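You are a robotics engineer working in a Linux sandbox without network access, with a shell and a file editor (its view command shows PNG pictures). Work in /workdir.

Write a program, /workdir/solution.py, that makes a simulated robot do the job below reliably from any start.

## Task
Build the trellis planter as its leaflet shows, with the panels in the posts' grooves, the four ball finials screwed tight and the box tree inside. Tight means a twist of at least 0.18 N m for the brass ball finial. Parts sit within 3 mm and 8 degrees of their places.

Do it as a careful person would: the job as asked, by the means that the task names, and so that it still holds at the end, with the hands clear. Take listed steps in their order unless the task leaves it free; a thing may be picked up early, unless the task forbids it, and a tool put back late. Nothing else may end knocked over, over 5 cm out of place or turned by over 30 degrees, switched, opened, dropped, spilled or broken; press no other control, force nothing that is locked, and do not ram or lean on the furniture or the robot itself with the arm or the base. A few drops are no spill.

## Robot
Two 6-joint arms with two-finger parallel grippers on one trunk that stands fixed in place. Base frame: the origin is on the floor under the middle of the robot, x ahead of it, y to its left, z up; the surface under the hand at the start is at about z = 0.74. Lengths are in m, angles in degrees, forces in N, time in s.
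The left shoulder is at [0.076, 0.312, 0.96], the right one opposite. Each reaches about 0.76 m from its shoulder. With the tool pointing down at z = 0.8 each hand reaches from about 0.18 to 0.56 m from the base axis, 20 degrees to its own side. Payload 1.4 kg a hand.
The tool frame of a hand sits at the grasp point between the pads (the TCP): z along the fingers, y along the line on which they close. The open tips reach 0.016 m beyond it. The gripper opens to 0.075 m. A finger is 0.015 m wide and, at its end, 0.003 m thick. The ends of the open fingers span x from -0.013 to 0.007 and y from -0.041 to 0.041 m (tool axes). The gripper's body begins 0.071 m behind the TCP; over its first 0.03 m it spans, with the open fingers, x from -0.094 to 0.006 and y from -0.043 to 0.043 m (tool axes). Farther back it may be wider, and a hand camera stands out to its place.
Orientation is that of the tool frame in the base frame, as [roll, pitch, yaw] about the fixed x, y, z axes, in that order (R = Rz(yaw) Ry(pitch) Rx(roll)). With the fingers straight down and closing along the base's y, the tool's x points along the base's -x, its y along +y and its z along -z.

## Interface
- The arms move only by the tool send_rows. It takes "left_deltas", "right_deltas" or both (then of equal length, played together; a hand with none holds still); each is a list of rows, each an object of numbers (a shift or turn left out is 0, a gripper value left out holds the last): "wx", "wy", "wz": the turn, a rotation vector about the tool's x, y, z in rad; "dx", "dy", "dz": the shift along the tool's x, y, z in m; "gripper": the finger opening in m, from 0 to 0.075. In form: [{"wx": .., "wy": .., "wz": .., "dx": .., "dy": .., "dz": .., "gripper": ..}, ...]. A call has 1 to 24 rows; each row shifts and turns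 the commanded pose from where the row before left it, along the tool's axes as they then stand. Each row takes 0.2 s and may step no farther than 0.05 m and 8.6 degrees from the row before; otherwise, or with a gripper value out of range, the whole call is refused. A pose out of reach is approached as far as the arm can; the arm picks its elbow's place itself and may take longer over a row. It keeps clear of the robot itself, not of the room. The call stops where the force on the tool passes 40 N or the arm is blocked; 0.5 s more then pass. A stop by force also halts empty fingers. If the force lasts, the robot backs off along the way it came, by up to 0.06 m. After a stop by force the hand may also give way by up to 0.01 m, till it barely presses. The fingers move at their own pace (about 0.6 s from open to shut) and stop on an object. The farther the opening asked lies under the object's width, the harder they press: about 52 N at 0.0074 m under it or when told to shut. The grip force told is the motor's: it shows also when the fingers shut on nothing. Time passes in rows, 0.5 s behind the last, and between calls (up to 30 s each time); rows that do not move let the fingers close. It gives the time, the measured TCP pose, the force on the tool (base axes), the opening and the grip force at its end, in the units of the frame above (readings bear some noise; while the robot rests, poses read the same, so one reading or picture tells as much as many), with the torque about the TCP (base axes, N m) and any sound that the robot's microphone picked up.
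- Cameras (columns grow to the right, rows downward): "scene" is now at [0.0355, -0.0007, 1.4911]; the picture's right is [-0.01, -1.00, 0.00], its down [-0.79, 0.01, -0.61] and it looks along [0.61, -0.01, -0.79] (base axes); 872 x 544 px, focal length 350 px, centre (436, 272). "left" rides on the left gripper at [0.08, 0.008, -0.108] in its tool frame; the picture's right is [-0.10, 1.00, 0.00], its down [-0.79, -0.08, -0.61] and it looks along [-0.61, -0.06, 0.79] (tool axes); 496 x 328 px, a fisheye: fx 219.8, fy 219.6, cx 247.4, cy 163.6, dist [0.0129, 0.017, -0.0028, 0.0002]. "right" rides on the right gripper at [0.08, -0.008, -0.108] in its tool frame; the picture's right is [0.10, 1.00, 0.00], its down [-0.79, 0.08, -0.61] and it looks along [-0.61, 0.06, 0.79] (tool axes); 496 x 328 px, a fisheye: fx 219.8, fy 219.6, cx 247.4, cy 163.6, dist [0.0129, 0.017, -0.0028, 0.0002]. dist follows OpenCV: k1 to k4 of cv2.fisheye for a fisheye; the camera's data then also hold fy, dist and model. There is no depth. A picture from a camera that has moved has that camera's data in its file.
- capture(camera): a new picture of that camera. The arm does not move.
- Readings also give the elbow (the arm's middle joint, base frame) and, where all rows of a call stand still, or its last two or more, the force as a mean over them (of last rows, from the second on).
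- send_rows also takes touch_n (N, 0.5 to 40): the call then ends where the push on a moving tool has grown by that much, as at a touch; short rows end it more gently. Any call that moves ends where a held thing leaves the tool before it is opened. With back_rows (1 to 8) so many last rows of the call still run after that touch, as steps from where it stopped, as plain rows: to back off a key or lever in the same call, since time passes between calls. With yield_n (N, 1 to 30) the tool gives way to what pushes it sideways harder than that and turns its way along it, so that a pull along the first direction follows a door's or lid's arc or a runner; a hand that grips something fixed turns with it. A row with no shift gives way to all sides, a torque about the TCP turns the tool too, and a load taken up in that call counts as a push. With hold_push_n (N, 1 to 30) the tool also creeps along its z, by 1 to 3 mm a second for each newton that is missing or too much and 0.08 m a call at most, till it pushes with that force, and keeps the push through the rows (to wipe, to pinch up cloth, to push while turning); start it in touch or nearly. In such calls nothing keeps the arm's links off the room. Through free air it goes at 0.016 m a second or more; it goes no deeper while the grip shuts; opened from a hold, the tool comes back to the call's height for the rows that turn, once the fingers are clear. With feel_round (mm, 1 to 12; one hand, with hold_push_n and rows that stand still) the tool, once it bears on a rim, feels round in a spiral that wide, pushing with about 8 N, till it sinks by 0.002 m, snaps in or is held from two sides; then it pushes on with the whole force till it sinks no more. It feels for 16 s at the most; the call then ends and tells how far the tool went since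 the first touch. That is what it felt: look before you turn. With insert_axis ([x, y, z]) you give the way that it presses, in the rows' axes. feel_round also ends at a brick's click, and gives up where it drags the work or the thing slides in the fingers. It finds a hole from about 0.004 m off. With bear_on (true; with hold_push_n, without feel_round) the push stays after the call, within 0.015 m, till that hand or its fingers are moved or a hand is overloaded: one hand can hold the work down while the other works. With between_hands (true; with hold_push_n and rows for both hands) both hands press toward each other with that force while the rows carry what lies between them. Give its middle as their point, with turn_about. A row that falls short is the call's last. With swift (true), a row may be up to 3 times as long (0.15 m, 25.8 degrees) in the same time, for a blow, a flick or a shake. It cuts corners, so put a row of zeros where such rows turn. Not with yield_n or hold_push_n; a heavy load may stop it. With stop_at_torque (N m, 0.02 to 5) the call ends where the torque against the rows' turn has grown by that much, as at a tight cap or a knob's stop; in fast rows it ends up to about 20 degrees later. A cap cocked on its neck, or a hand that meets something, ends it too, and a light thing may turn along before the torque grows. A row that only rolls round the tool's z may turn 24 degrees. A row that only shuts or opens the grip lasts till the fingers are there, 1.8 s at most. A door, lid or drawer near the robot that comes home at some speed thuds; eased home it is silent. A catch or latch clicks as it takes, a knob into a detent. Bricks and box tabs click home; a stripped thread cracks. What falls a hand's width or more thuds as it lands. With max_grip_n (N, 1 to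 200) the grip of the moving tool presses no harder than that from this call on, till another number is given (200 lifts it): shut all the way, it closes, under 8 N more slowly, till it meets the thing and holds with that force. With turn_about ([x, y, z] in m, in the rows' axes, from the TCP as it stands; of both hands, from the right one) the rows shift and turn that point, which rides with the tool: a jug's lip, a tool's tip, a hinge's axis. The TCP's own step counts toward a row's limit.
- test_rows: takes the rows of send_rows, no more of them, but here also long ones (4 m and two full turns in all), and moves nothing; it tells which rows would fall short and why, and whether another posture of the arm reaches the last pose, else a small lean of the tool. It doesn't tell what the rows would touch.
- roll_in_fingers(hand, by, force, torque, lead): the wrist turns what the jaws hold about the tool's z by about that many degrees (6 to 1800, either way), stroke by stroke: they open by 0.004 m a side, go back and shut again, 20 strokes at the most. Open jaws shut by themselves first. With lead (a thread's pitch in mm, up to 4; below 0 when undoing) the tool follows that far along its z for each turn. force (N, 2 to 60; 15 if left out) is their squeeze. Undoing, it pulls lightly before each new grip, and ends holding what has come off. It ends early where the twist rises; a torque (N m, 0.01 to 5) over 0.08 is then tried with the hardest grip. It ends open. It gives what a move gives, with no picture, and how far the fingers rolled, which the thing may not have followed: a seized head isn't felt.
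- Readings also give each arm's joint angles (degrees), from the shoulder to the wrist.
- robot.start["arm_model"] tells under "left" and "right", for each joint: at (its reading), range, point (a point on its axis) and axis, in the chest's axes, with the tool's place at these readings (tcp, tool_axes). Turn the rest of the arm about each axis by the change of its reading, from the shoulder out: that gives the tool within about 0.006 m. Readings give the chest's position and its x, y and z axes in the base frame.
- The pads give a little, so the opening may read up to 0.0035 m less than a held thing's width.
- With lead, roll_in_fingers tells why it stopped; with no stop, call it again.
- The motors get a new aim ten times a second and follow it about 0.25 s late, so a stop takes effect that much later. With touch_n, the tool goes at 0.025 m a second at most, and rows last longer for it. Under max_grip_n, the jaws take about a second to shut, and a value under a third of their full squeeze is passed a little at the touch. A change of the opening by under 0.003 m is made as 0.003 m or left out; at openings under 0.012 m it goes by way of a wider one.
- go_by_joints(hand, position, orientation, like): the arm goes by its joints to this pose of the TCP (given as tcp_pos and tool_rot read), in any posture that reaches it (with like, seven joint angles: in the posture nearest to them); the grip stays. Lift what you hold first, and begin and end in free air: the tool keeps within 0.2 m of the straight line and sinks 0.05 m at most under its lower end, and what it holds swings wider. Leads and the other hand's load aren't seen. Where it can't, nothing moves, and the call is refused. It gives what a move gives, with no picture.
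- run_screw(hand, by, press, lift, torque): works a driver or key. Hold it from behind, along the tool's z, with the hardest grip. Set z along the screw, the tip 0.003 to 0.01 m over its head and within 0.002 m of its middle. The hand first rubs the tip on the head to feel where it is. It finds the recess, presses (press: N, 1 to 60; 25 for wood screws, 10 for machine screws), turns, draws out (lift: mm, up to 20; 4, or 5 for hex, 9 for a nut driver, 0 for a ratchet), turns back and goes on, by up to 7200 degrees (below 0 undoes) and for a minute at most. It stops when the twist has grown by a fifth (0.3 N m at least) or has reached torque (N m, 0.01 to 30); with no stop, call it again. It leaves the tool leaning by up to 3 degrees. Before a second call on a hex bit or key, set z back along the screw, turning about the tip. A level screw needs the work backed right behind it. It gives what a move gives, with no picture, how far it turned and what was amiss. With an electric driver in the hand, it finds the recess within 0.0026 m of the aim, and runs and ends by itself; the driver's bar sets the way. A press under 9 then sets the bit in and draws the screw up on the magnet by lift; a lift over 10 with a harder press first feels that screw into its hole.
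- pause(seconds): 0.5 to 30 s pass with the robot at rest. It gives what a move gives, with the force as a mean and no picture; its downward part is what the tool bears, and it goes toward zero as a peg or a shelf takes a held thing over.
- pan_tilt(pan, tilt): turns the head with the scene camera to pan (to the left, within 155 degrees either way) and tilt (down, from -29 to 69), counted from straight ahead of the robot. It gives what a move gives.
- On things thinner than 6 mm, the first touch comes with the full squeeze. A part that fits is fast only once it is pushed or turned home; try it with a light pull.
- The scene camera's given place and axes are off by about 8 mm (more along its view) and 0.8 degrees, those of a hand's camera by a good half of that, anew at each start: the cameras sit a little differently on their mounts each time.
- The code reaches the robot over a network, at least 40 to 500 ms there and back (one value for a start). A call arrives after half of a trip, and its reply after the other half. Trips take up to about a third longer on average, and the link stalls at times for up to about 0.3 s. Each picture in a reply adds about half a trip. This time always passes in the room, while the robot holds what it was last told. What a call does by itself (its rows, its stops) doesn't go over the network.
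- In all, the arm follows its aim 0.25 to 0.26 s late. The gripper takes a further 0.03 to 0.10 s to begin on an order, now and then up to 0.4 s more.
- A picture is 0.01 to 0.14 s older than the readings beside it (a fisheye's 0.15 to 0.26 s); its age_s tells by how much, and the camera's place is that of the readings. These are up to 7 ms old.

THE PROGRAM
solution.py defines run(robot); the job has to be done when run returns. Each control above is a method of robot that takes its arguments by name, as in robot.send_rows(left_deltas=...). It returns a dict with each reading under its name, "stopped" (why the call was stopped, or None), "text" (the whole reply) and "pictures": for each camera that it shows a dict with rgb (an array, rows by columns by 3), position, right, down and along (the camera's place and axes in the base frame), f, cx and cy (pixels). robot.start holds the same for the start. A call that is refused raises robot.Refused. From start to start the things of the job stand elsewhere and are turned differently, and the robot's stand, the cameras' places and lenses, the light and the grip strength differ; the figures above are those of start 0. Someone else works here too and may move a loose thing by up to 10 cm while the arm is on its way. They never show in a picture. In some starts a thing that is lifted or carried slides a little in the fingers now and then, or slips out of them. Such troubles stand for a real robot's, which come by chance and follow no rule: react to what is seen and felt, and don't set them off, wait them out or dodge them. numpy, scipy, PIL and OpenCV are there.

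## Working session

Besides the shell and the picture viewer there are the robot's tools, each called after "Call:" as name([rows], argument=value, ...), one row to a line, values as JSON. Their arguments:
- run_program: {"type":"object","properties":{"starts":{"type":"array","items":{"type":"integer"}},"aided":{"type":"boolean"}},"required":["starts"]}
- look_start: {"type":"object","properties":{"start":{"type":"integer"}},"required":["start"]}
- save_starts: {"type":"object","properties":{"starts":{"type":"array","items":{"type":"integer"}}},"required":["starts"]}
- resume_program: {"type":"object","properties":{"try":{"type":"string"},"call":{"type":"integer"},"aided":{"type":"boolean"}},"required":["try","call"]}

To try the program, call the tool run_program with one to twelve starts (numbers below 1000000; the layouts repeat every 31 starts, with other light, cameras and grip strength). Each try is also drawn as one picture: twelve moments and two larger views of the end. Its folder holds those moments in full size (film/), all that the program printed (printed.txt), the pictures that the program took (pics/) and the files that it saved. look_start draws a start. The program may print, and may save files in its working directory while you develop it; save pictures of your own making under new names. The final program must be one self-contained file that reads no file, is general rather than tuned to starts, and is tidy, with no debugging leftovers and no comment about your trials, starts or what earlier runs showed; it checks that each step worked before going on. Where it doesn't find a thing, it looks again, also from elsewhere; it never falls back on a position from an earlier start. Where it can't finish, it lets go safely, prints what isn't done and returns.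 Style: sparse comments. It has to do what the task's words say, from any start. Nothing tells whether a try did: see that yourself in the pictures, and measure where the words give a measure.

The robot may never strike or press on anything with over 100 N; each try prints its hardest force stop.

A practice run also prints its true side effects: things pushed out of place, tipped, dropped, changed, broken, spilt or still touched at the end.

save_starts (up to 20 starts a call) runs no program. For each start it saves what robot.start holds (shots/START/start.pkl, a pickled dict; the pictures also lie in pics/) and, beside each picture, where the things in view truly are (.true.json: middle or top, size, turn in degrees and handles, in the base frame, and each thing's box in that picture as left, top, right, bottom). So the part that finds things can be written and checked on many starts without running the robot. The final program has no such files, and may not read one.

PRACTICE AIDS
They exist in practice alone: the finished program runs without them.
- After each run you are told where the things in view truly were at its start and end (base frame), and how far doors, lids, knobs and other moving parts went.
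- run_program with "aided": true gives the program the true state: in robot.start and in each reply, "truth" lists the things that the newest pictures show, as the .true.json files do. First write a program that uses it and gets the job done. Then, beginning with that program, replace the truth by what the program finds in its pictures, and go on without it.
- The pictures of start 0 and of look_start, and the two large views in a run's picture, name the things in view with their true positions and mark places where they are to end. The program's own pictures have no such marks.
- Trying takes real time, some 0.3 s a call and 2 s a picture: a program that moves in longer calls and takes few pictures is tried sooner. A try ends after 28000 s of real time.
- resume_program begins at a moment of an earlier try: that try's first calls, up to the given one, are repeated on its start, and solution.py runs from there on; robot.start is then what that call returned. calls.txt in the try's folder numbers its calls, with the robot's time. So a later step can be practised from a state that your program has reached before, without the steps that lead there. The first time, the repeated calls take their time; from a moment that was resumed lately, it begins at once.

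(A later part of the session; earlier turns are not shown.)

```bash
cd /workdir; cat src/a_geometry.py src/b_shapes.py
```

```text
"""Builds the trellis planter: posts, panels, top rim, finials and box tree."""
import itertools
from functools import partial

import cv2
import numpy as np
from scipy.linalg import block_diag
from scipy.optimize import linear_sum_assignment
from scipy.sparse.csgraph import dijkstra
from scipy.spatial import ConvexHull
from scipy.spatial.transform import Rotation

MM = 0.001
TABLE = 0.74
UP = np.array([0.0, 0.0, 1.0])


# ---------------------------------------------------------------- poses

def unit(v):
    v = np.asarray(v, float)
    return v / np.maximum(np.linalg.norm(v, axis=-1, keepdims=True), 1e-12)


def wrap(angle, period=360.0):
    return (angle + period / 2) % period - period / 2


def shift(x=0.0, y=0.0, z=0.0):
    T = np.eye(4)
    T[:3, 3] = x, y, z
    return T


def turn(axis, degrees):
    c, s = np.cos(np.radians(degrees)), np.sin(np.radians(degrees))
    i, j = {'x': (1, 2), 'y': (2, 0), 'z': (0, 1)}[axis]
    T = np.eye(4)
    T[i, i], T[i, j], T[j, i], T[j, j] = c, -s, s, c
    return T


def pose_of(rotation, position):
    T = np.eye(4)
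    T[:3, :3], T[:3, 3] = rotation, position
    return T


def inv(T):
    return pose_of(T[:3, :3].T, -T[:3, :3].T @ T[:3, 3])


def apply(T, points):
    return np.asarray(points, float) @ T[:3, :3].T + T[:3, 3]


def step_pose(step):
    return pose_of(Rotation.from_rotvec(step[3:]).as_matrix(), step[:3])


def step_between(A, B):
    """Shift and rotation vector that lead from A to B, in A's axes."""
    D = inv(A) @ B
    return np.r_[D[:3, 3], Rotation.from_matrix(D[:3, :3]).as_rotvec()]


def apart(A, B):
    step = step_between(A, B)
    return np.linalg.norm(step[:3]), np.degrees(np.linalg.norm(step[3:]))


def between(A, B, share):
    return A @ step_pose(step_between(A, B) * share)


def standing(x, y, z, yaw=0.0):
    return shift(x, y, z) @ turn('z', yaw)


def yaw_of(T):
    return np.degrees(np.arctan2(T[1, 0] - T[0, 1], T[0, 0] + T[1, 1]))


def tilt_of(T):
    return np.degrees(np.arccos(np.clip(T[2, 2], -1, 1)))


def pointing(yaw=0.0, lean=0.0, side=0.0):
    """Tool axes: fingers down, then leant so that they point out along yaw."""
    return turn('z', yaw) @ turn('y', -lean) @ turn('x', side) @ turn('y', 180)


# ---------------------------------------------------------------- arm kinematics

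SIGN = {'left': 1.0, 'right': -1.0}
JOINT_LOW = np.array([-148.0, -88, 2, -88, 2, -118])
JOINT_HIGH = np.array([173.0, 118, 175, 88, 178, 118])
UPPER_ARM, FOREARM, WRIST_LINK = 0.264, np.array([0.245, 0.0, 0.06]), 0.074
WRIST_TO_TCP = np.array([0.044, 0.0, 0.1663])
HAND_SPHERES = np.array([[80, 0, -115, 35], [-44, 45, -95, 45], [-44, -45, -95, 45], [-44, 0, -166, 65]]) * MM


def shoulder(side):
    return np.array([0.06, 0.3 * SIGN[side], 0.96])


def link_frames(side, q):
    s = SIGN[side]
    frames = [shift(*shoulder(side)) @ turn('z', -s * q[0])]
    for link in (shift(x=0.02) @ turn('y', q[1]),
                 shift(z=UPPER_ARM) @ turn('y', q[2] - 90),
                 shift(*FOREARM) @ turn('y', q[3] - 90),
                 shift(z=-WRIST_LINK) @ turn('x', s * (q[4] - 90)),
                 turn('z', s * q[5]),
                 turn('y', 180) @ shift(*WRIST_TO_TCP)):
        frames.append(frames[-1] @ link)
    return frames


def forward(side, q):
    return link_frames(side, q)[-1]


def joint_twists(side, q, about):
    """Motion of the point `about` and turn of the tool for one radian of each joint."""
    s, columns = SIGN[side], []
    for frame, axis, sign in zip(link_frames(side, q), (2, 1, 1, 1, 0, 2), (-s, 1, 1, 1, s, s)):
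        spin = sign * frame[:3, axis]
        columns.append(np.r_[np.cross(spin, about - frame[:3, 3]), spin])
    return np.array(columns).T


def inverse(side, T):
    """Joint angles for a tool pose, and their least distance from a limit (below 0: out of reach)."""
    s = SIGN[side]
    wrist = apply(T, -WRIST_TO_TCP) - shoulder(side)
    swing = np.degrees(np.arctan2(wrist[1], wrist[0]))
    M = turn('z', -swing) @ T @ turn('y', 180)
    pitch = np.arctan2(M[0, 2], M[2, 2])
    out = np.hypot(wrist[0], wrist[1]) - 0.02 + WRIST_LINK * np.sin(pitch)
    up = wrist[2] + WRIST_LINK * np.cos(pitch)
    fore = np.linalg.norm(FOREARM)
    cos_bend = (out ** 2 + up ** 2 - UPPER_ARM ** 2 - fore ** 2) / (2 * UPPER_ARM * fore)
    bend = np.arccos(np.clip(cos_bend, -1, 1))
    q2 = np.arctan2(out, up) - np.arctan2(fore * np.sin(bend), UPPER_ARM + fore * np.cos(bend))
    q3 = bend + np.arctan2(FOREARM[2], FOREARM[0])
    q = np.degrees([-s * np.radians(swing), q2, q3, pitch - q2 - q3 + np.pi,
                    np.pi / 2 - s * np.arcsin(np.clip(M[1, 2], -1, 1)), s * np.arctan2(M[1, 0], M[1, 1])])
    stretch = np.degrees(bend) / 2 if cos_bend < 1 else 100 * (1 - cos_bend)
    return q, min((q - JOINT_LOW).min(), (JOINT_HIGH - q).min(), stretch, body_room(side, T) / MM)


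def body_room(side, T):
    """How far the hand and its camera stay from the robot's own trunk and shoulder."""
    centres = apply(T, HAND_SPHERES[:, :3])
    trunk = np.hypot(np.maximum(centres[:, 0] - 0.158, 0), np.maximum(centres[:, 2] - 0.915, 0))
    out = np.maximum(np.hypot(*(centres - shoulder(side))[:, :2].T) - 0.055, 0)
    column = np.hypot(out, np.maximum(centres[:, 2] - 1.02, 0))
    return (np.minimum(trunk, column) - HAND_SPHERES[:, 3]).min()


# ---------------------------------------------------------------- shapes

class Shape:
    """A part's edges as sample points and its bulk as convex solids. Given in mm, kept in m.

    An edge with a weight below 0 marks a place where the part is plain."""

    def __init__(self, spacing=2.5):
        self.spacing = spacing * MM
        self.samples = np.zeros((0, 13))
        self.cones, self.balls, self.solids, self.paints = [], [], [], []
        self.skin = np.zeros((0, 3))

    def edge(self, a, b, face1, face2, weight=1.0):
        a, b = np.array(a) * MM, np.array(b) * MM
        count = max(2, round(np.linalg.norm(b - a) / self.spacing))
        rows = [np.r_[a + f * (b - a), unit(b - a), face1, face2, weight]
                for f in (np.arange(count) + 0.75) / (count + 0.5)]
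        self.samples = np.vstack([self.samples, rows])

    def outline(self, corners, z, face, weight=1.0):
        """A level polygon; material lies to the left of its sides."""
        for a, b in zip(corners, np.roll(corners, -1, axis=0)):
            self.edge([*a, z], [*b, z], face, unit([b[1] - a[1], a[0] - b[0], 0]), weight)

    def uprights(self, corners, z0, z1, weight=1.0):
        for a, b, c in zip(np.roll(corners, 1, axis=0), corners, np.roll(corners, -1, axis=0)):
            n1, n2 = unit([b[1] - a[1], a[0] - b[0], 0]), unit([c[1] - b[1], b[0] - c[0], 0])
            if np.cross(n1, n2)[2] > 0:
                self.edge([*b, z0], [*b, z1], n1, n2, weight)

    def circle(self, centre, radius, face, outward=1.0, weight=1.0):
        ways = np.c_[ring(1.0, max(10, round(2 * np.pi * radius * MM / self.spacing)))]
        rows = [np.r_[(np.array(centre) + radius * np.r_[way, 0]) * MM, -way[1], way[0], 0, face, outward * way, 0, weight]
                for way in ways]
        self.samples = np.vstack([self.samples, rows])

    def cone(self, centre, z0, r0, z1, r1, weight=1.0):
        self.cones.append((np.array(centre) * MM, z0 * MM, r0 * MM, z1 * MM, r1 * MM, weight))

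    def ball(self, centre, radius, lowest, weight=1.0):
        self.balls.append((np.array(centre) * MM, radius * MM, lowest * MM, weight))

    def solid(self, corners):
        corners = np.array(corners) * MM
        hull = ConvexHull(corners)
        self.solids.append(np.unique(hull.equations.round(7), axis=0))
        for i, j in {tuple(sorted(pair)) for face in hull.simplices for pair in itertools.combinations(face, 2)}:
            count = int(np.linalg.norm(corners[i] - corners[j]) / (12 * MM)) + 2
            self.skin = np.vstack([self.skin, np.linspace(corners[i], corners[j], count)])
        self.skin = np.unique(self.skin.round(5), axis=0)

    def prism(self, corners, z0, z1, top=None):
        top = corners if top is None else top
        self.solid([[*c, z0] for c in corners] + [[*c, z1] for c in top])

    def paint(self, tint, spots, z, weight=1.0):
        """Spots at which a picture shows this colour, or, with a weight below 0, does not."""
        self.paints.append((tint, np.array([[*spot, h] for spot in spots for h in np.ravel(z)]) * MM, weight))

    def edges_from(self, eye):
        """Points, tangents and weights of the edges that face the eye."""
        point, tangent, n1, n2 = (self.samples[:, i:i + 3] for i in (0, 3, 6, 9))
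        sight = unit(eye - point)
        facing = np.maximum((sight * n1).sum(1), (sight * n2).sum(1)) > 0.08
        parts = [np.c_[point, tangent, self.samples[:, 12]][facing]]
        for centre, z0, r0, z1, r1, weight in self.cones:
            count = max(2, round((z1 - z0) / self.spacing))
            f = (np.arange(count) + 0.75) / (count + 0.5)
            slope, off = (r1 - r0) / (z1 - z0), eye[:2] - centre
            cosine = (r0 + slope * (eye[2] - z0)) / np.linalg.norm(off)
            for side in (1, -1) if abs(cosine) < 0.95 else ():
                a = np.arctan2(off[1], off[0]) + side * np.arccos(cosine)
                out = np.array([np.cos(a), np.sin(a), 0])
                point = np.r_[centre, z0] + np.outer(f * (z1 - z0), UP) + np.outer(r0 + f * (r1 - r0), out)
                parts.append(np.c_[point, np.tile(np.r_[unit(UP + slope * out), weight], (count, 1))])
        for centre, radius, lowest, weight in self.balls:
            sight, sine = unit(eye - centre), radius / np.linalg.norm(eye - centre)
            across = unit(np.cross(sight, [0.1, 0.2, 1]))
            ways = ring(1.0, max(24, round(7 * radius / self.spacing))) @ [across, np.cross(sight, across)]
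            point = centre + radius * (sine * sight + np.sqrt(1 - sine ** 2) * ways)
            parts.append(np.c_[point, np.cross(sight, ways), np.full(len(ways), weight)][point[:, 2] > lowest])
        return np.vstack(parts)

    def hides(self, eye, points):
        hidden = np.zeros(len(points), bool)
        for planes in self.solids:
            height = points @ planes[:, :3].T + planes[:, 3]
            rate = planes[:, :3] @ eye + planes[:, 3] - height
            crossing = -height / np.where(np.abs(rate) < 1e-9, 1e-9, rate)
            enter = np.where(rate < -1e-9, crossing, 0).max(1)
            hidden |= np.where(rate < -1e-9, 1, crossing).min(1) > np.maximum(enter, 0)
        return hidden

    def distance(self, points):
        """A lower bound on how far the nearest of the points lies outside."""
        return min(((points @ planes[:, :3].T + planes[:, 3]).max(1).min() for planes in self.solids), default=1.0)


def square(half_x, half_y=None, centre=(0.0, 0.0)):
    half_y = half_x if half_y is None else half_y
    return np.array([[-half_x, -half_y], [half_x, -half_y], [half_x, half_y], [-half_x, half_y]]) + centre


def ring(radius, count=12):
    angles = np.arange(count) * 2 * np.pi / count
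    return radius * np.column_stack([np.cos(angles), np.sin(angles)])


def border(half):
    return np.vstack([square(half), square(half, half / 3), square(half / 3, half)])


def base_shape():
    shape = Shape(3.0)
    shape.outline(square(75.6), 26, UP)
    shape.outline(square(75.8), 8, -UP, 0.3)
    shape.uprights(square(75.6), 10, 24, 0.3)
    shape.prism(square(74.8), 8.5, 25.5)
    shape.circle([0, 0, 31], 31.9, UP, -1, 0.3)
    for corner in square(56):
        shape.uprights(square(4, centre=corner), 28, 103, 0.5)
        shape.cone(corner, 113, 2.5, 131, 2.5)
        shape.prism(square(3.6, centre=corner), 26, 108)
        shape.prism(ring(2.1, 6) + corner, 108, 133)
    shape.paint('slate', np.vstack([border(67), square(12)]), 26)
    shape.paint('slate', border(90), 20, -1.0)
    return shape


def post_shape():
    shape, h, g, d = Shape(2.0), 12, 3.8, 7.55
    section = np.array([[-h, -h], [h, -h], [h, -g], [d, -g], [d, g], [h, g],
                        [h, h], [g, h], [g, d], [-g, d], [-g, h], [-h, h]])
    shape.outline(section, 86, UP, 1.5)
    shape.outline(square(4.5)[::-1], 86, UP, 1.5)
    shape.outline(section, 0, -UP, 0.7)
    shape.uprights(section, 1, 85, 0.5)
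    shape.prism(square(11.6), 0.4, 85.6)
    shape.paint('green', square(5), (15, 70), 0.4)
    return shape


def panel_shape():
    shape = Shape(2.5)
    shape.outline(square(47.5, 3), 85, UP)
    shape.outline(square(47.5, 3), 0, -UP, 0.5)
    shape.uprights(square(47.5, 3), 1, 84, 0.5)
    for x, z in itertools.product((-47.5, 47.5), (0, 85)):
        shape.edge([x, -2, z], [x, 2, z], [np.sign(x), 0, 0], UP if z else -UP, 4.0)
    for x, z in itertools.product((-47.5, 47.5), range(6, 40, 4)):
        shape.edge([x, -1, z], [x, 1, z], [np.sign(x), 0, 0], [np.sign(x), 0, 0], -4.0)
    shape.prism(square(47.1, 2.7), 0.4, 84.6)
    shape.paint('white', [(-35, 0), (0, 0), (35, 0)], (50, 78), 0.3)
    return shape


def rack_shape():
    shape = Shape(5.0)
    shape.outline(square(112.5, 125, (0, 75)), 8, UP, 0.3)
    shape.prism(square(112, 124.5, (0, 75)), 0, 7.5)
    shape.prism(square(103, 57, (0, 130)), 7, 26)
    shape.paint('board', border(1) * [102, 115] + [0, 75], 8, 0.6)
    shape.paint('board', border(1) * [125, 138] + [0, 75], 0, -0.6)
    return shape


def rim_shape():
    shape = Shape(3.0)
    shape.outline(square(71), 10, UP)
    shape.outline(square(71), 0, -UP, 0.5)
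    shape.uprights(square(71), 1, 9, 0.5)
    shape.outline(square(44)[::-1], 10, UP)
    for corner in square(56):
        shape.circle([*corner, 10], 3.5, UP, -1)
    for quarter in range(4):
        shape.prism(square(70.6, 13.1, (0, 57.5)) @ turn('z', 90 * quarter)[:2, :2], 0.4, 9.6)
    shape.paint('green', np.vstack([border(64), border(51)]), 10)
    shape.paint('green', np.vstack([border(84), square(28)]), 10, -1.0)
    return shape


def rest_shape():
    shape = Shape()
    shape.prism(square(75), 0, 16)
    return shape


def finial_shape():
    shape = Shape(1.6)
    shape.ball([0, 0, BALL_HEIGHT / MM], 13.45, 10)
    shape.circle([0, 0, 0], 9, -UP, 1, 0.7)
    shape.circle([0, 0, 2.5], 9, UP, 1, 0.7)
    shape.prism(ring(8.6), 0.3, 2.2)
    shape.prism(ring(6), 2, 9)
    shape.solid([[*c, BALL_HEIGHT / MM + z] for z, r in ((-11.5, 5), (-5, 11.4), (5, 11.4), (11.5, 5)) for c in ring(r)])
    shape.paint('brass', ring(8, 8), 19.5)
    shape.paint('brass', ring(23, 10), 19.5, -2.0)
    return shape


def tree_shape():
    shape = Shape(3.0)
    shape.cone([0, 0], 3, 28.3, 72, 34.9)
    shape.cone([0, 0], 77, 39, 89, 39)
    shape.circle([0, 0, 0], 28, -UP, 1, 0.5)
    shape.circle([0, 0, 76], 39, -UP, 1, 0.5)
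    shape.circle([0, 0, 90], 39, UP)
    shape.circle([0, 0, 90], 31, UP, -1, 0.5)
    shape.cone([0, 0], 97, 4, 137, 3.7)
    shape.ball([0, 0, CROWN_HEIGHT / MM], 27.5, 143, 0.5)
    shape.prism(ring(27.5, 16), 0.5, 76, ring(34.6, 16))
    shape.prism(ring(38.5, 16), 76.5, 89.5)
    shape.prism(ring(3.2, 6), 89, 142)
    shape.solid([[*c, CROWN_HEIGHT / MM + z] for z, r in ((-25, 10), (-11, 24.5), (11, 24.5), (25, 10)) for c in ring(r)])
    shape.paint('clay', np.vstack([ring(20, 8)]), (5, 30))
    shape.paint('clay', ring(50, 10), 10, -0.5)
    shape.paint('green', ring(17, 6), (90, 167), 0.6)
    return shape


def finger_shapes(mirror):
    """One finger, from its pad's plane outward: the edges that the hand's camera sees, and its bulk."""
    outer = np.array([[5.82, 3.24, 14], [6.26, 4.36, 6], [5.73, 6.41, -4], [7.16, 8.08, -16],
                      [6.34, 15.08, -30], [6.45, 19.87, -42]])
    inner = np.array([[-6.53, 0.21, 14], [-14.38, 0.1, 5], [-26.04, 0.71, -8], [-45.76, 2.1, -30]])
    tip = np.array([[5.82, 0.6, 15.85], [5.82, 2.85, 15.85]])
    flip, toward_camera = np.array([1, mirror, 1]), unit([0.6, 0, -0.8])
    edges, bulk = Shape(1.8), Shape()
    for line in (outer, inner, tip):
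        for a, b in zip(line * flip, line[1:] * flip):
            edges.edge(a, b, toward_camera, toward_camera, 2.0 if line is tip else 1.0)
    for z0, z1 in ((17, -16), (-16, -72)):
        corners = []
        for z in (z0, z1):
            back = np.interp(z, [-72, -30, -8, 17], [-85, -47, -27.5, -6])
            thick = np.interp(z, [-72, -16, 17], [36, 10, 4.5])
            corners += [[x, y, z] for x in (8, back) for y in (-1, thick if x > 0 else 0.8 * thick)]
        bulk.solid(np.array(corners) * flip)
    return edges, bulk


def hand_shape():
    shape = Shape()
    shape.prism(square(52, 68, (-43, 0)), -110, -67)
    shape.prism(ring(36, 8) + [-44, 0], -200, -110)
    return shape


def camera_shape():
    shape = Shape()
    shape.prism(square(18), -34, 2)
    return shape


SLAB_TOP, POST_TOP, RIM_TOP, STUD_TOP = 26 * MM, 112 * MM, 122 * MM, 133 * MM
POST_LENGTH, PANEL_HEIGHT, ROD_OFFSET = 86 * MM, 85 * MM, 56 * MM
BALL_HEIGHT, CROWN_HEIGHT = 19.5 * MM, 167 * MM
REST_TOP, RACK_ROW = 17 * MM, np.array([-87, -29, 29, 87]) * MM
SHAPES = {'base': base_shape(), 'post': post_shape(), 'panel': panel_shape(), 'rack': rack_shape(),
          'rim': rim_shape(), 'rest': rest_shape(), 'finial': finial_shape(), 'tree': tree_shape()}
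```

```bash
cd /workdir; cat src/c_estimate.py
```

```text
# ---------------------------------------------------------------- pictures

class View:
    """A picture and the frame of the camera that took it."""

    def __init__(self, picture, camera):
        self.camera = camera
        self.rgb = picture['rgb'].astype(np.float32)
        self.focal = np.array([picture['f'], picture.get('fy', picture['f'])])
        self.centre = np.array([picture['cx'], picture['cy']]) - 0.5
        self.dist = picture.get('dist')
        self.maps = {}
        self.usable = np.zeros(self.rgb.shape[:2], np.uint8)
        self.usable[4:-4, 4:-4] = 1
        if self.dist is not None:
            rows, cols = np.indices(self.usable.shape)
            self.usable[np.hypot(cols - self.centre[0], rows - self.centre[1]) > 1.09 * self.focal[0]] = 0

    def bend(self, theta):
        k, t2 = self.dist, theta ** 2
        return theta * (1 + t2 * (k[0] + t2 * (k[1] + t2 * (k[2] + t2 * k[3]))))

    def lens(self, points):
        """Pixels of points given in the camera's frame."""
        if self.dist is None:
            return points[..., :2] / np.maximum(points[..., 2:], 1e-3) * self.focal + self.centre
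        r = np.maximum(np.hypot(points[..., 0], points[..., 1]), 1e-9)
        scale = self.bend(np.minimum(np.arctan2(r, points[..., 2]), 1.6)) / r
        return points[..., :2] * scale[..., None] * self.focal + self.centre

    def pixels(self, points):
        return self.lens(apply(inv(self.camera.pose), points))

    def look_up(self, image, pixels):
        height, width = image.shape[:2]
        cols = np.clip(pixels[..., 0] + 0.5, 0, width - 1).astype(int)
        rows = np.clip(pixels[..., 1] + 0.5, 0, height - 1).astype(int)
        return image[rows, cols]

    def sample(self, image, pixels):
        flat = pixels.reshape(len(pixels), -1, 2).astype(np.float32)
        values = cv2.remap(image, flat, None, cv2.INTER_CUBIC, borderMode=cv2.BORDER_REPLICATE)
        return values.reshape(pixels.shape[:-1] + image.shape[2:])

    def edge_maps(self, blur):
        """How clearly the picture has an edge, for each of eight directions of its normal."""
        if blur not in self.maps:
            smooth = cv2.GaussianBlur(self.rgb, (0, 0), 0.8)
            gx, gy = cv2.Sobel(smooth, -1, 1, 0, scale=1 / 8), cv2.Sobel(smooth, -1, 0, 1, scale=1 / 8)
            xx, xy, yy = (gx * gx).sum(2), (gx * gy).sum(2), (gy * gy).sum(2)
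            clear = self.usable / (xx + yy + 8.0 ** 2) / 0.6
            layers = []
            for a in np.arange(8) * np.pi / 4:
                layer = np.maximum((xx - yy) * np.cos(a) + 2 * xy * np.sin(a) - 0.4 * (xx + yy), 0) * clear
                layer = cv2.GaussianBlur(layer.astype(np.float32), (0, 0), blur)
                layers.append(layer - 0.7 * cv2.GaussianBlur(layer, (0, 0), 3 * blur + 3))
            self.maps[blur] = np.stack(layers, -1)
        return self.maps[blur]

    def edge_scores(self, points, tangents, weights, moves, blur):
        """Mean edge evidence for the points under each of several rigid moves."""
        maps, scores = self.edge_maps(blur), []
        to_camera = (inv(self.camera.pose) @ moves).astype(np.float32)
        both = np.vstack([points, points + MM * tangents]).astype(np.float32)
        for part in np.array_split(to_camera, len(moves) * len(points) // 200000 + 1):
            uv = self.lens(both @ part[:, :3, :3].transpose(0, 2, 1) + part[:, None, :3, 3])
            uv, along = uv[:, :len(points)], uv[:, len(points):] - uv[:, :len(points)]
            layer = np.rint(np.arctan2(along[..., 0], -along[..., 1]) * 8 / np.pi).astype(int) % 8
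            cols = np.clip(uv[..., 0] + 0.5, 0, maps.shape[1] - 1).astype(int)
            rows = np.clip(uv[..., 1] + 0.5, 0, maps.shape[0] - 1).astype(int)
            scores.append(maps[rows, cols, layer] @ weights / weights.clip(0).sum())
        return np.concatenate(scores)


def camera_pose(picture):
    axes = np.column_stack([picture['right'], picture['down'], picture['along']])
    return pose_of(Rotation.from_matrix(axes).as_matrix(), picture['position'])


class Edges:
    """The edge samples of one body that a view should show."""

    def __init__(self, view, body, screens):
        self.view, self.body = view, body
        pose, eye = body.pose, view.camera.at
        rows = body.shape.edges_from(apply(inv(pose), eye))
        world, tangents = apply(pose, rows[:, :3]), rows[:, 3:6] @ pose[:3, :3].T
        uv = view.pixels(world)
        along = (view.pixels(world + 1e-4 * tangents) - uv) / 1e-4
        keep = view.look_up(view.usable, uv) > 0
        for screen in {body, *screens}:
            to_screen = inv(screen.pose)
            keep[keep] = ~screen.shape.hides(apply(to_screen, eye), apply(to_screen, world[keep]))
        density = np.clip(np.linalg.norm(along, axis=1) * body.shape.spacing / 2.5, 0.1, 1.3)
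        self.points, self.tangents, self.uv = rows[keep, :3], tangents[keep], uv[keep]
        self.normal, self.weight = unit(along[keep, ::-1] * [1, -1]), (rows[:, 6] * density)[keep]
        self.found, self.strength = self.uv.copy(), np.zeros(len(self.uv))

    def world(self):
        return apply(self.body.pose, self.points)

    def measure(self, reach):
        """Finds, across each sample, the likeliest edge of the picture."""
        if not len(self.uv):
            return self
        s = np.arange(-np.ceil(reach) - 1.5, np.ceil(reach) + 1.6, 0.5)
        tangent = self.normal[:, ::-1] * [1, -1]
        grid = (self.uv[:, None, None] + s[None, :, None, None] * self.normal[:, None, None]
                + np.array([-1.2, 0, 1.2])[None, None, :, None] * tangent[:, None, None])
        profile = self.view.sample(self.view.rgb, grid).mean(2)
        slope = np.linalg.norm(profile[:, 3:] + profile[:, 2:-1] - profile[:, 1:-2] - profile[:, :-3], axis=2) / 2
        s = (s[1:-2] + s[2:-1]) / 2
        before, peak, after = slope[:, :-2], slope[:, 1:-1], slope[:, 2:]
        offset = s[1:-1] + 0.25 * (before - after) / np.minimum(before - 2 * peak + after, -1e-6)
        strength = peak ** 2 / (peak ** 2 + FAINT_EDGE ** 2) * ((peak >= before) & (peak > after))
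        score = strength * np.sqrt(peak) * np.exp(-(offset / reach) ** 2 * 1.5) * (np.abs(offset) < reach + 0.5)
        best = np.arange(len(score)), score.argmax(1)
        self.strength = strength[best] * (score[best] > 0)
        self.found = self.uv + self.normal * np.where(self.strength > 0, offset[best], 0)[:, None]
        return self

    def misses(self):
        return ((self.found - self.view.pixels(self.world())) * self.normal).sum(1)

    def slopes(self, about):
        """How far each sample moves across its edge for a shift of the body and a turn about a point."""
        world = self.world()
        uv = self.view.pixels(world + 1e-5 * np.eye(4, 3, -1)[:, None])
        slope = ((uv[1:] - uv[0]) * self.normal).sum(2).T / 1e-5
        return np.c_[slope, np.cross(world - about, slope)]

    def extent(self):
        return float(self.weight.clip(0).sum())

    def hits(self):
        return float((self.weight * self.strength * (np.abs(self.misses()) < 1.0)).sum())


def agreement(sets):
    """The share of the expected edges that the picture confirms."""
    return sum(edges.hits() for edges in sets) / (sum(edges.extent() for edges in sets) + 2.0)


FAINT_EDGE, EDGE_NOISE = 8.0, 1.2


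# ---------------------------------------------------------------- estimating poses

def doubt(shifts, turns):
    """Standard deviations of a pose, from mm and degrees."""
    return np.r_[np.broadcast_to(shifts, 3) * MM, np.radians(np.broadcast_to(turns, 3))]


class Frame:
    """A pose on a parent frame. Its errors are a shift and a turn about `pivot`, in its own axes."""

    def __init__(self, parent, local, shape=None, pivot=(0.0, 0.0, 0.0)):
        self.parent, self.local, self.shape, self.pivot = parent, local, shape, shift(*pivot)

    @property
    def pose(self):
        return self.local if self.parent is None else self.parent.pose @ self.local

    @property
    def at(self):
        return self.pose[:3, 3]

    def move(self, step):
        self.local = self.local @ self.pivot @ step_pose(step) @ inv(self.pivot)

    def twists(self, about):
        frame = self.pose @ self.pivot
        axes = frame[:3, :3]
        return np.block([[axes, np.cross(axes.T, about - frame[:3, 3]).T], [np.zeros((3, 3)), axes]])


class JointErrors(Frame):
    """The tool's frame; its errors are those of the arm's joint readings, in degrees."""

    def __init__(self, parent, arm):
        super().__init__(parent, np.zeros(6))
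        self.arm = arm

    @property
    def pose(self):
        return self.arm.pose

    def move(self, step):
        self.local = self.local + step

    def twists(self, about):
        return joint_twists(self.arm.side, self.arm.joints, about) * np.pi / 180


class Estimate:
    """A Kalman filter over all uncertain frames, fed by the edges that the pictures show."""

    def __init__(self):
        self.slots, self.cov = {}, np.zeros((0, 0))
        self.random = np.random.default_rng(0)

    def forget(self, frame, spread, keep=0.0):
        """Sets how uncertain a frame is; `keep` is the share of its old error that stays."""
        if frame not in self.slots:
            self.slots[frame] = slice(len(self.cov), len(self.cov) + 6)
            self.cov = block_diag(self.cov, np.zeros((6, 6)))
        slot = self.slots[frame]
        self.cov[slot] *= np.reshape(keep, (-1, 1))
        self.cov[:, slot] *= keep
        self.cov[slot, slot] += np.diag(np.square(spread))
        return frame

    def loosen(self, frame, spread):
        self.forget(frame, spread, 1.0)

    def twists(self, frame, about):
        result = np.zeros((6, len(self.cov)))
        while frame is not None:
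            if frame in self.slots:
                result[:, self.slots[frame]] = frame.twists(about)
            frame = frame.parent
        return result

    def relative(self, body, other, about):
        return self.twists(body, about) - self.twists(other, about)

    def move(self, step):
        for frame, slot in self.slots.items():
            if step[slot].any():
                frame.move(step[slot])

    def state(self):
        return [frame.local for frame in self.slots], self.cov.copy()

    def restore(self, state):
        for frame, local in zip(self.slots, state[0]):
            frame.local = local
        self.cov = state[1].copy()

    def pin(self, view, body, pixels):
        """Takes the body's place in the picture as known to so many pixels."""
        uv = view.pixels(body.at + 1e-5 * np.eye(4, 3, -1))
        slopes = (uv[1:] - uv[0]).T / 1e-5 @ self.relative(body, view.camera, body.at)[:3]
        shared = self.cov @ slopes.T
        self.cov = self.cov - shared @ np.linalg.solve(slopes @ shared + pixels ** 2 * np.eye(2), shared.T)

    def candidates(self, view, bodies, screens, count=3):
        """The likeliest places of the bodies, taken as one, each as a move in the world."""
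        sets = [Edges(view, body, screens) for body in bodies]
        points, tangents = np.vstack([e.world() for e in sets]), np.vstack([e.tangents for e in sets])
        weights = np.concatenate([e.weight for e in sets])
        if weights.clip(0).sum() < LEAST_EDGE:
            return []
        some = self.random.permutation(len(points))[:160]
        points, tangents, weights, centre = points[some], tangents[some], weights[some], points.mean(0)
        relative = self.relative(bodies[0], view.camera, centre)
        root = np.linalg.cholesky(relative @ self.cov @ relative.T + 1e-13 * np.eye(6))
        flow = (view.pixels(points + 1e-3 * (root[:3].T[:, None] + np.cross(root[3:].T[:, None], points - centre)))
                - view.pixels(points)).reshape(6, -1) / 1e-3
        power, axes = np.linalg.eigh(flow @ flow.T / len(points))
        size = np.sqrt(np.maximum(power, 1e-6))
        if size.max() < 0.6:
            return [np.eye(4)]

        def moves(draws):
            twists = draws @ (root @ axes).T
            result = np.tile(np.eye(4), (len(draws), 1, 1))
            result[:, :3, :3] = Rotation.from_rotvec(twists[:, 3:]).as_matrix()
            result[:, :3, 3] = centre + twists[:, :3] - result[:, :3, :3] @ centre
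            return result

        def ranked(draws, blur):
            scores = view.edge_scores(points, tangents, weights, moves(draws), blur)
            return draws[np.argsort(0.001 * (draws ** 2).sum(1) - scores)]

        blur = 1.3 if np.prod(1 + 2.5 * size) < 15000 else 2.6
        total = int(np.clip(np.prod(1 + 3.2 * size / blur), 300, 25000))
        draws = ranked(self.random.normal(0, 1.4, (total, 6)) * (size > 0.3), blur)
        for stride in (blur, 0.8):
            seeds = distinct(draws, size, 2.0, 16)
            near = self.random.normal(0, 1, (80, 1, 6)) * np.minimum(0.6 * stride / size, 0.7)
            draws = ranked(np.vstack([seeds, (seeds + near).reshape(-1, 6)]), 1.3)
        return moves(distinct(draws, size, 3.0, count))

    def displace(self, view, body, move):
        """Makes the least change of the unknowns that moves the body so against the camera."""
        wanted, total = inv(view.camera.pose) @ move @ body.pose, np.zeros(len(self.cov))
        for _ in range(2):
            goal, pose = view.camera.pose @ wanted, body.pose
            twist = np.r_[goal[:3, 3] - pose[:3, 3], Rotation.from_matrix(goal[:3, :3] @ pose[:3, :3].T).as_rotvec()]
            relative = self.relative(body, view.camera, pose[:3, 3])
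            spread = relative @ self.cov @ relative.T + np.diag(doubt(0.2, 0.1) ** 2)
            step = self.cov @ relative.T @ np.linalg.solve(spread, twist)
            self.move(step)
            total += step
        return total

    def fit(self, view, bodies, screens, change):
        """Lays the bodies' edges on the picture's and tells how well they agree."""
        identity = np.eye(len(self.cov))
        for reach in (3.0, 2.0, 1.4, 1.4):
            sets = [Edges(view, body, screens).measure(reach) for body in bodies]
            for scale in (0.5 * reach, 0.3 * reach):
                information, pull = np.zeros_like(self.cov), np.zeros(len(self.cov))
                for edges in sets:
                    about, miss = edges.body.at, edges.misses()
                    relative, slopes = self.relative(edges.body, view.camera, about), edges.slopes(about)
                    weight = edges.weight.clip(0) * edges.strength / (1 + (miss / scale) ** 2) / EDGE_NOISE ** 2
                    information += relative.T @ (slopes.T * weight) @ slopes @ relative
                    pull += relative.T @ (slopes.T @ (weight * miss))
                system = identity + self.cov @ information
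                wanted = np.linalg.solve(system, self.cov @ (pull + information @ change))
                self.move(wanted - change)
                change = wanted
        cov = np.linalg.solve(system, self.cov)
        self.cov = (cov + cov.T) / 2
        return agreement(sets)

    def find(self, view, bodies, screens, least):
        """Looks for the bodies near where they are expected, and keeps what it learns if they are there."""
        before = self.state()
        best, found = 0.0, before
        for move in self.candidates(view, bodies, screens):
            share = self.fit(view, bodies, screens, self.displace(view, bodies[0], move))
            if share > best + 0.01:
                best, found = share, self.state()
            self.restore(before)
        if best >= least:
            self.restore(found)
        return best


LEAST_EDGE = 8.0


def distinct(draws, scale, gap, count):
    """The first draws that lie at least `gap` apart."""
    chosen, draws = [], draws[:3000]
    while len(draws) and len(chosen) < count:
        chosen.append(draws[0])
        draws = draws[np.linalg.norm((draws - draws[0]) * scale, axis=1) > gap]
    return np.array(chosen)
```

```bash
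cd /workdir; cat src/d_arm.py src/e_survey.py
```

```text
# ---------------------------------------------------------------- arms

class Trouble(Exception):
    """A step could not be done."""


FRICTION = np.array([0.4, 1.25, 0.95, 0.8, 0.7, 0.62])
STIFFNESS = np.array([80.0, 80, 80, 10, 10, 10])
BACKLASH = np.array([0.13, 0.08, 0.08, 0.05, 0.05, 0.1])
JOINT_DOUBT = np.array([1.0, 1.2, 1.4, 1.6, 1.4, 2.0])
JOINT_PLAY = np.array([0.08, 0.12, 0.15, 0.2, 0.15, 0.2])
ROW_KEYS = ('dx', 'dy', 'dz', 'wx', 'wy', 'wz')
FULL_OPENING = 75 * MM
THREAD_PITCH = 1 * MM


def read_pose(reply, side):
    rotation = Rotation.from_euler('xyz', reply[side + '_tool_rot'], degrees=True)
    return pose_of(rotation.as_matrix(), reply[side + '_tcp_pos'])


class Arm:
    """One arm, moved in true poses: it allows for the joints' errors, friction and sag."""

    def __init__(self, robot, side, estimate):
        self.robot, self.side, self.estimate = robot, side, estimate
        self.errors = estimate.forget(JointErrors(None, self), JOINT_DOUBT)
        self.tool = estimate.forget(JointErrors(self.errors, self), JOINT_PLAY)
        mount = inv(read_pose(robot.start, side)) @ camera_pose(robot.start['pictures'][side])
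        self.camera = estimate.forget(Frame(self.tool, mount), doubt((3.5, 3.5, 5.5), 0.4))
        shapes = [finger_shapes(mirror) for mirror in (1, -1)]
        self.outlines = [Frame(self.tool, np.eye(4), edges) for edges, _ in shapes]
        self.fingers = [Frame(self.tool, np.eye(4), bulk) for _, bulk in shapes]
        self.bulk = [*self.fingers, Frame(self.tool, np.eye(4), hand_shape())]
        self.housing = Frame(self.tool, mount, camera_shape())
        self.palm = Frame(self.tool, np.eye(4), pivot=(-3 * MM, 0, 7 * MM))
        self.reading = inverse(side, read_pose(robot.start, side))[0]
        self.slack, self.sag, self.friction = np.zeros(6), np.zeros(6), FRICTION.copy()
        self.command, self.held, self.load = None, None, 0.0
        self.take(robot.start)

    @property
    def joints(self):
        return self.reading + self.slack + self.errors.local + self.tool.local

    @property
    def pose(self):
        return forward(self.side, self.joints)

    def margin(self, pose):
        return inverse(self.side, pose)[1]

    def take(self, reply, through=()):
        """Takes in a reply's readings; `through` are the readings passed on the way."""
        way = np.diff([self.reading, *through, inverse(self.side, read_pose(reply, self.side))[0]], axis=0)
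        for step in way:
            self.slack = np.clip(self.slack - step, -BACKLASH, BACKLASH)
        self.reading = self.reading + way.sum(0)
        keep = np.exp(-np.abs(way).sum() / 60)
        self.tool.local = self.tool.local * keep
        self.estimate.forget(self.tool, JOINT_PLAY * np.sqrt(1 - keep ** 2), keep)
        self.estimate.loosen(self.errors, np.full(6, 0.04 * np.sqrt(1 - keep ** 2)))
        self.gap = reply[self.side + '_finger_gap']
        for finger, mirror in zip(self.outlines + self.fingers, (1, -1, 1, -1)):
            finger.local = shift(y=mirror * self.gap / 2)

    def droop(self, q):
        """How far above these joint angles the motors must aim to hold the arm and its load there."""
        if not self.load:
            return self.sag
        centre = apply(forward(self.side, q) @ inv(self.pose), self.held.at)
        return self.sag + np.degrees(9.81 * self.load * joint_twists(self.side, q, centre)[2] / STIFFNESS)

    def drag(self, q):
        """How far friction holds each joint back; at the shoulder it grows with the reach."""
        reach = np.linalg.norm((forward(self.side, q)[:3, 3] - shoulder(self.side))[:2])
        return self.friction * [1, 0.4 + 2 * reach, 1, 1, 1, 1]

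    def resync(self):
        """Sets the commanded pose, which a stop leaves unknown, to where the arm is."""
        pose = forward(self.side, self.reading + self.droop(self.joints))
        position = pose[:3, 3].round(4)
        angles = Rotation.from_matrix(pose[:3, :3]).as_euler('xyz', degrees=True).round(1)
        self.take(self.robot.go_by_joints(hand=self.side, position=position.tolist(), orientation=angles.tolist()))
        self.command = pose_of(Rotation.from_euler('xyz', angles, degrees=True).as_matrix(), position)

    def send(self, aims, opening=None, through=()):
        """Plays one row for each joint aim. Returns whether all of them ran."""
        if self.command is None:
            self.resync()
        rows = []
        for aim in aims:
            goal = forward(self.side, aim)
            distance, angle = apart(self.command, goal)
            for left in range(int(max(distance / 0.048, angle / 8.3)) + 1, 0, -1):
                step = (step_between(self.command, goal) / left).round(4)
                self.command = self.command @ step_pose(step)
                rows.append(dict(zip(ROW_KEYS, step.tolist())))
        if opening is not None:
            rows[0]['gripper'] = opening
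        for first in range(0, len(rows), 24):
            reply = self.robot.send_rows(**{self.side + '_deltas': rows[first:first + 24]})
            if reply['stopped'] or cut_short(reply):
                self.take(reply)
                self.resync()
                return False
        self.take(reply, through)
        return True

    def follow(self, path, opening=None, free=True, lead=0.0):
        """Moves through true joint angles, one row each. In free air it learns from where it ends."""
        path = np.vstack([self.joints, path]) - self.errors.local - self.tool.local
        speed = np.diff(path, axis=0)
        pace = np.abs(speed).max(1, keepdims=True)
        way = np.clip(speed / (pace + 1e-6) * pace.sum() / 0.1, -1, 1)
        readings = path[1:] + way * BACKLASH - (1 - np.abs(way)) * self.slack
        aims = [q + sense * self.drag(q) + self.droop(q) + lead for q, sense in zip(readings, way)]
        done = self.send(aims + [aims[-1]] * 2 + [readings[-1] + self.droop(readings[-1])], opening, readings[:-3])
        moving = np.abs(speed[-8:].sum(0)) > 0.8
        if free and not done:
            raise Trouble('the arm was stopped on its way')
        if free:
            error = np.clip(readings[-1] - self.reading, -1.5, 1.5) * moving
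            self.friction = np.clip(self.friction + 0.08 * error * way[-1], 0.6 * FRICTION, 1.5 * FRICTION)
            self.sag += 0.15 * error
        return done

    def line(self, *poses, speed=0.02, **options):
        """Moves along straight lines; `speed` is the longest row."""
        path, start = [], self.pose
        for goal in poses:
            distance, angle = apart(start, goal)
            path += [between(start, goal, share) for share in eased(max(distance / speed, angle / (250 * speed)))]
            start = goal
        solved = [inverse(self.side, pose) for pose in path]
        if min(margin for _, margin in solved) < min(0.0, self.margin(self.pose)):
            raise Trouble('a pose is out of reach')
        return self.follow([q for q, _ in solved], **options)

    def settle(self, goal):
        """Moves to a pose at which the hand may touch something. Returns how far from it it stays."""
        for _ in range(3):
            if not self.line(goal, free=False) or not 2 * MM < apart(self.pose, goal)[0] < 9 * MM:
                break
        return apart(self.pose, goal)[0]

    def rise(self, height, **options):
        """Goes straight up, as far as the reach allows."""
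        goals = [shift(z=z) @ self.pose for z in np.linspace(height, 0, 8)]
        self.line(next(goal for goal in goals if self.margin(goal) >= min(self.margin(self.pose), 2) - 1e-6), **options)

    def swing(self, goal, **options):
        """Moves straight in joint space."""
        start, (end, margin) = self.joints, inverse(self.side, goal)
        if margin < 0:
            raise Trouble('a pose is out of reach')
        distance, angle = apart(self.pose, goal)
        rows = max(distance / 0.03, angle / 6.5, np.abs(end - start).max() / 7)
        return self.follow([start + share * (end - start) for share in eased(rows)], **options)

    def haul(self, pose, lead):
        """Pulls a load along the table, aiming ahead by `lead`. Returns the lead that it should have had."""
        self.line(pose, speed=0.01, free=False, lead=lead)
        lead = np.clip(lead + 0.8 * (inverse(self.side, pose)[0] - self.joints), -7, 7)
        self.relax()
        return lead

    def relax(self):
        """Stops pressing on whatever the hand touches."""
        return self.send([self.reading + self.droop(self.joints)])

    def feel(self):
        """Presses straight down and feels round for a hole. Returns whether it ended in one."""
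        reply = self.robot.send_rows(hold_push_n=6, feel_round=4, insert_axis=(-self.pose[2, :3]).round(3).tolist(),
                                     **{self.side + '_deltas': [{'dz': 0.0}] * 3})
        self.take(reply)
        self.resync()
        return 'it sank' in (reply['stopped'] or '')

    def grip(self, opening, force=200):
        rows = {self.side + '_deltas': [{'gripper': float(opening)}]}
        self.take(self.robot.send_rows(max_grip_n=force, **rows))

    def roll(self, degrees, torque):
        """Turns what lies between the jaws clockwise. Returns how far, and whether it met that torque."""
        reply = self.robot.roll_in_fingers(hand=self.side, by=degrees, force=20, torque=torque,
                                           lead=np.sign(degrees) * THREAD_PITCH / MM)
        self.take(reply)
        self.resync()
        return reply['fingers rolled'], 'rose to the torque' in reply['text']


def eased(rows):
    """Shares of a move, row by row, that start and end gently; `rows` is its length at full speed."""
    steps = np.r_[0.35, 0.7, np.ones(int(np.ceil(max(rows - 2.2, 0)))), 0.7, 0.35, 0.15]
    if rows < 1:
        steps = np.ones(int(4 + 3 * rows))
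    return np.cumsum(steps) / steps.sum()


def cut_short(reply):
    return 'commanded pose' in reply['text'] or 'out of reach' in reply['text']


# ---------------------------------------------------------------- finding things by colour

# Mean and spread of each colour against the table's wood: logs of red/green, blue/green and green.
TINTS = {'wood': ((0.0, 0.0, 0.0), (0.09, 0.12, 0.8)),
         'slate': ((-0.26, 0.38, -0.4), (0.09, 0.12, 0.4)),
         'green': ((-0.46, -0.08, -0.3), (0.16, 0.25, 1.0)),
         'white': ((-0.13, 0.22, 0.35), (0.1, 0.13, 0.4)),
         'board': ((0.14, -0.06, -0.2), (0.06, 0.12, 0.6)),
         'brass': ((0.18, -1.0, -0.3), (0.22, 0.35, 0.9)),
         'clay': ((0.42, -0.15, -0.7), (0.16, 0.22, 0.8))}


def table_grid(xs, ys, step):
    xs, ys = np.arange(*xs, step), np.arange(*ys, step)
    return np.stack(np.meshgrid(xs, ys, [TABLE], indexing='ij'), -1).reshape(-1, 3)


class Overview(View):
    """A picture from the head, sorted into colours."""

    def __init__(self, picture, camera):
        super().__init__(picture, camera)
        image = cv2.GaussianBlur(self.rgb, (0, 0), 0.8) + 4
        wood = np.median(self.look_up(image, self.pixels(table_grid((0.22, 0.7), (-0.3, 0.3), 0.01))), axis=0)
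        red, green, blue = np.moveaxis(np.log(image / wood), 2, 0)
        colour = np.stack([red - green, blue - green, green], -1)
        self.tints = {name: np.exp(-0.5 * (((colour - mean) / spread) ** 2).sum(2)) * self.usable
                      for name, (mean, spread) in TINTS.items()}

    def near_edge(self):
        """The x at which the table begins in front of the robot."""
        grid = table_grid((0.1, 0.4), (-0.1, 0.1), 0.002)
        wood = self.look_up(self.tints['wood'], self.pixels(grid))
        xs = np.unique(grid[:, 0])
        return xs[np.cumsum(wood.reshape(len(xs), -1).mean(1) - 0.3).argmin()]

    def places(self, bodies, attitudes, grid, count):
        """The best (score, pose) pairs for the first body, with the others fixed to it."""
        paints = [(tint, apply(inv(bodies[0].pose) @ body.pose, spots), weight)
                  for body in bodies for tint, spots, weight in body.shape.paints]
        scores = np.zeros((len(attitudes), len(grid)))
        for score, attitude in zip(scores, attitudes):
            for tint, spots, weight in paints:
                pixels = self.pixels(grid[:, None] + apply(attitude, spots))
                score += weight * self.look_up(self.tints[tint], pixels).mean(1)
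        best, found = scores.max(0) / sum(max(weight, 0) for _, _, weight in paints), []
        for _ in range(count):
            i = best.argmax()
            found.append((best[i], shift(*grid[i]) @ attitudes[scores[:, i].argmax()]))
            best[np.linalg.norm(grid - grid[i], axis=1) < 0.03] = -np.inf
        return found
```

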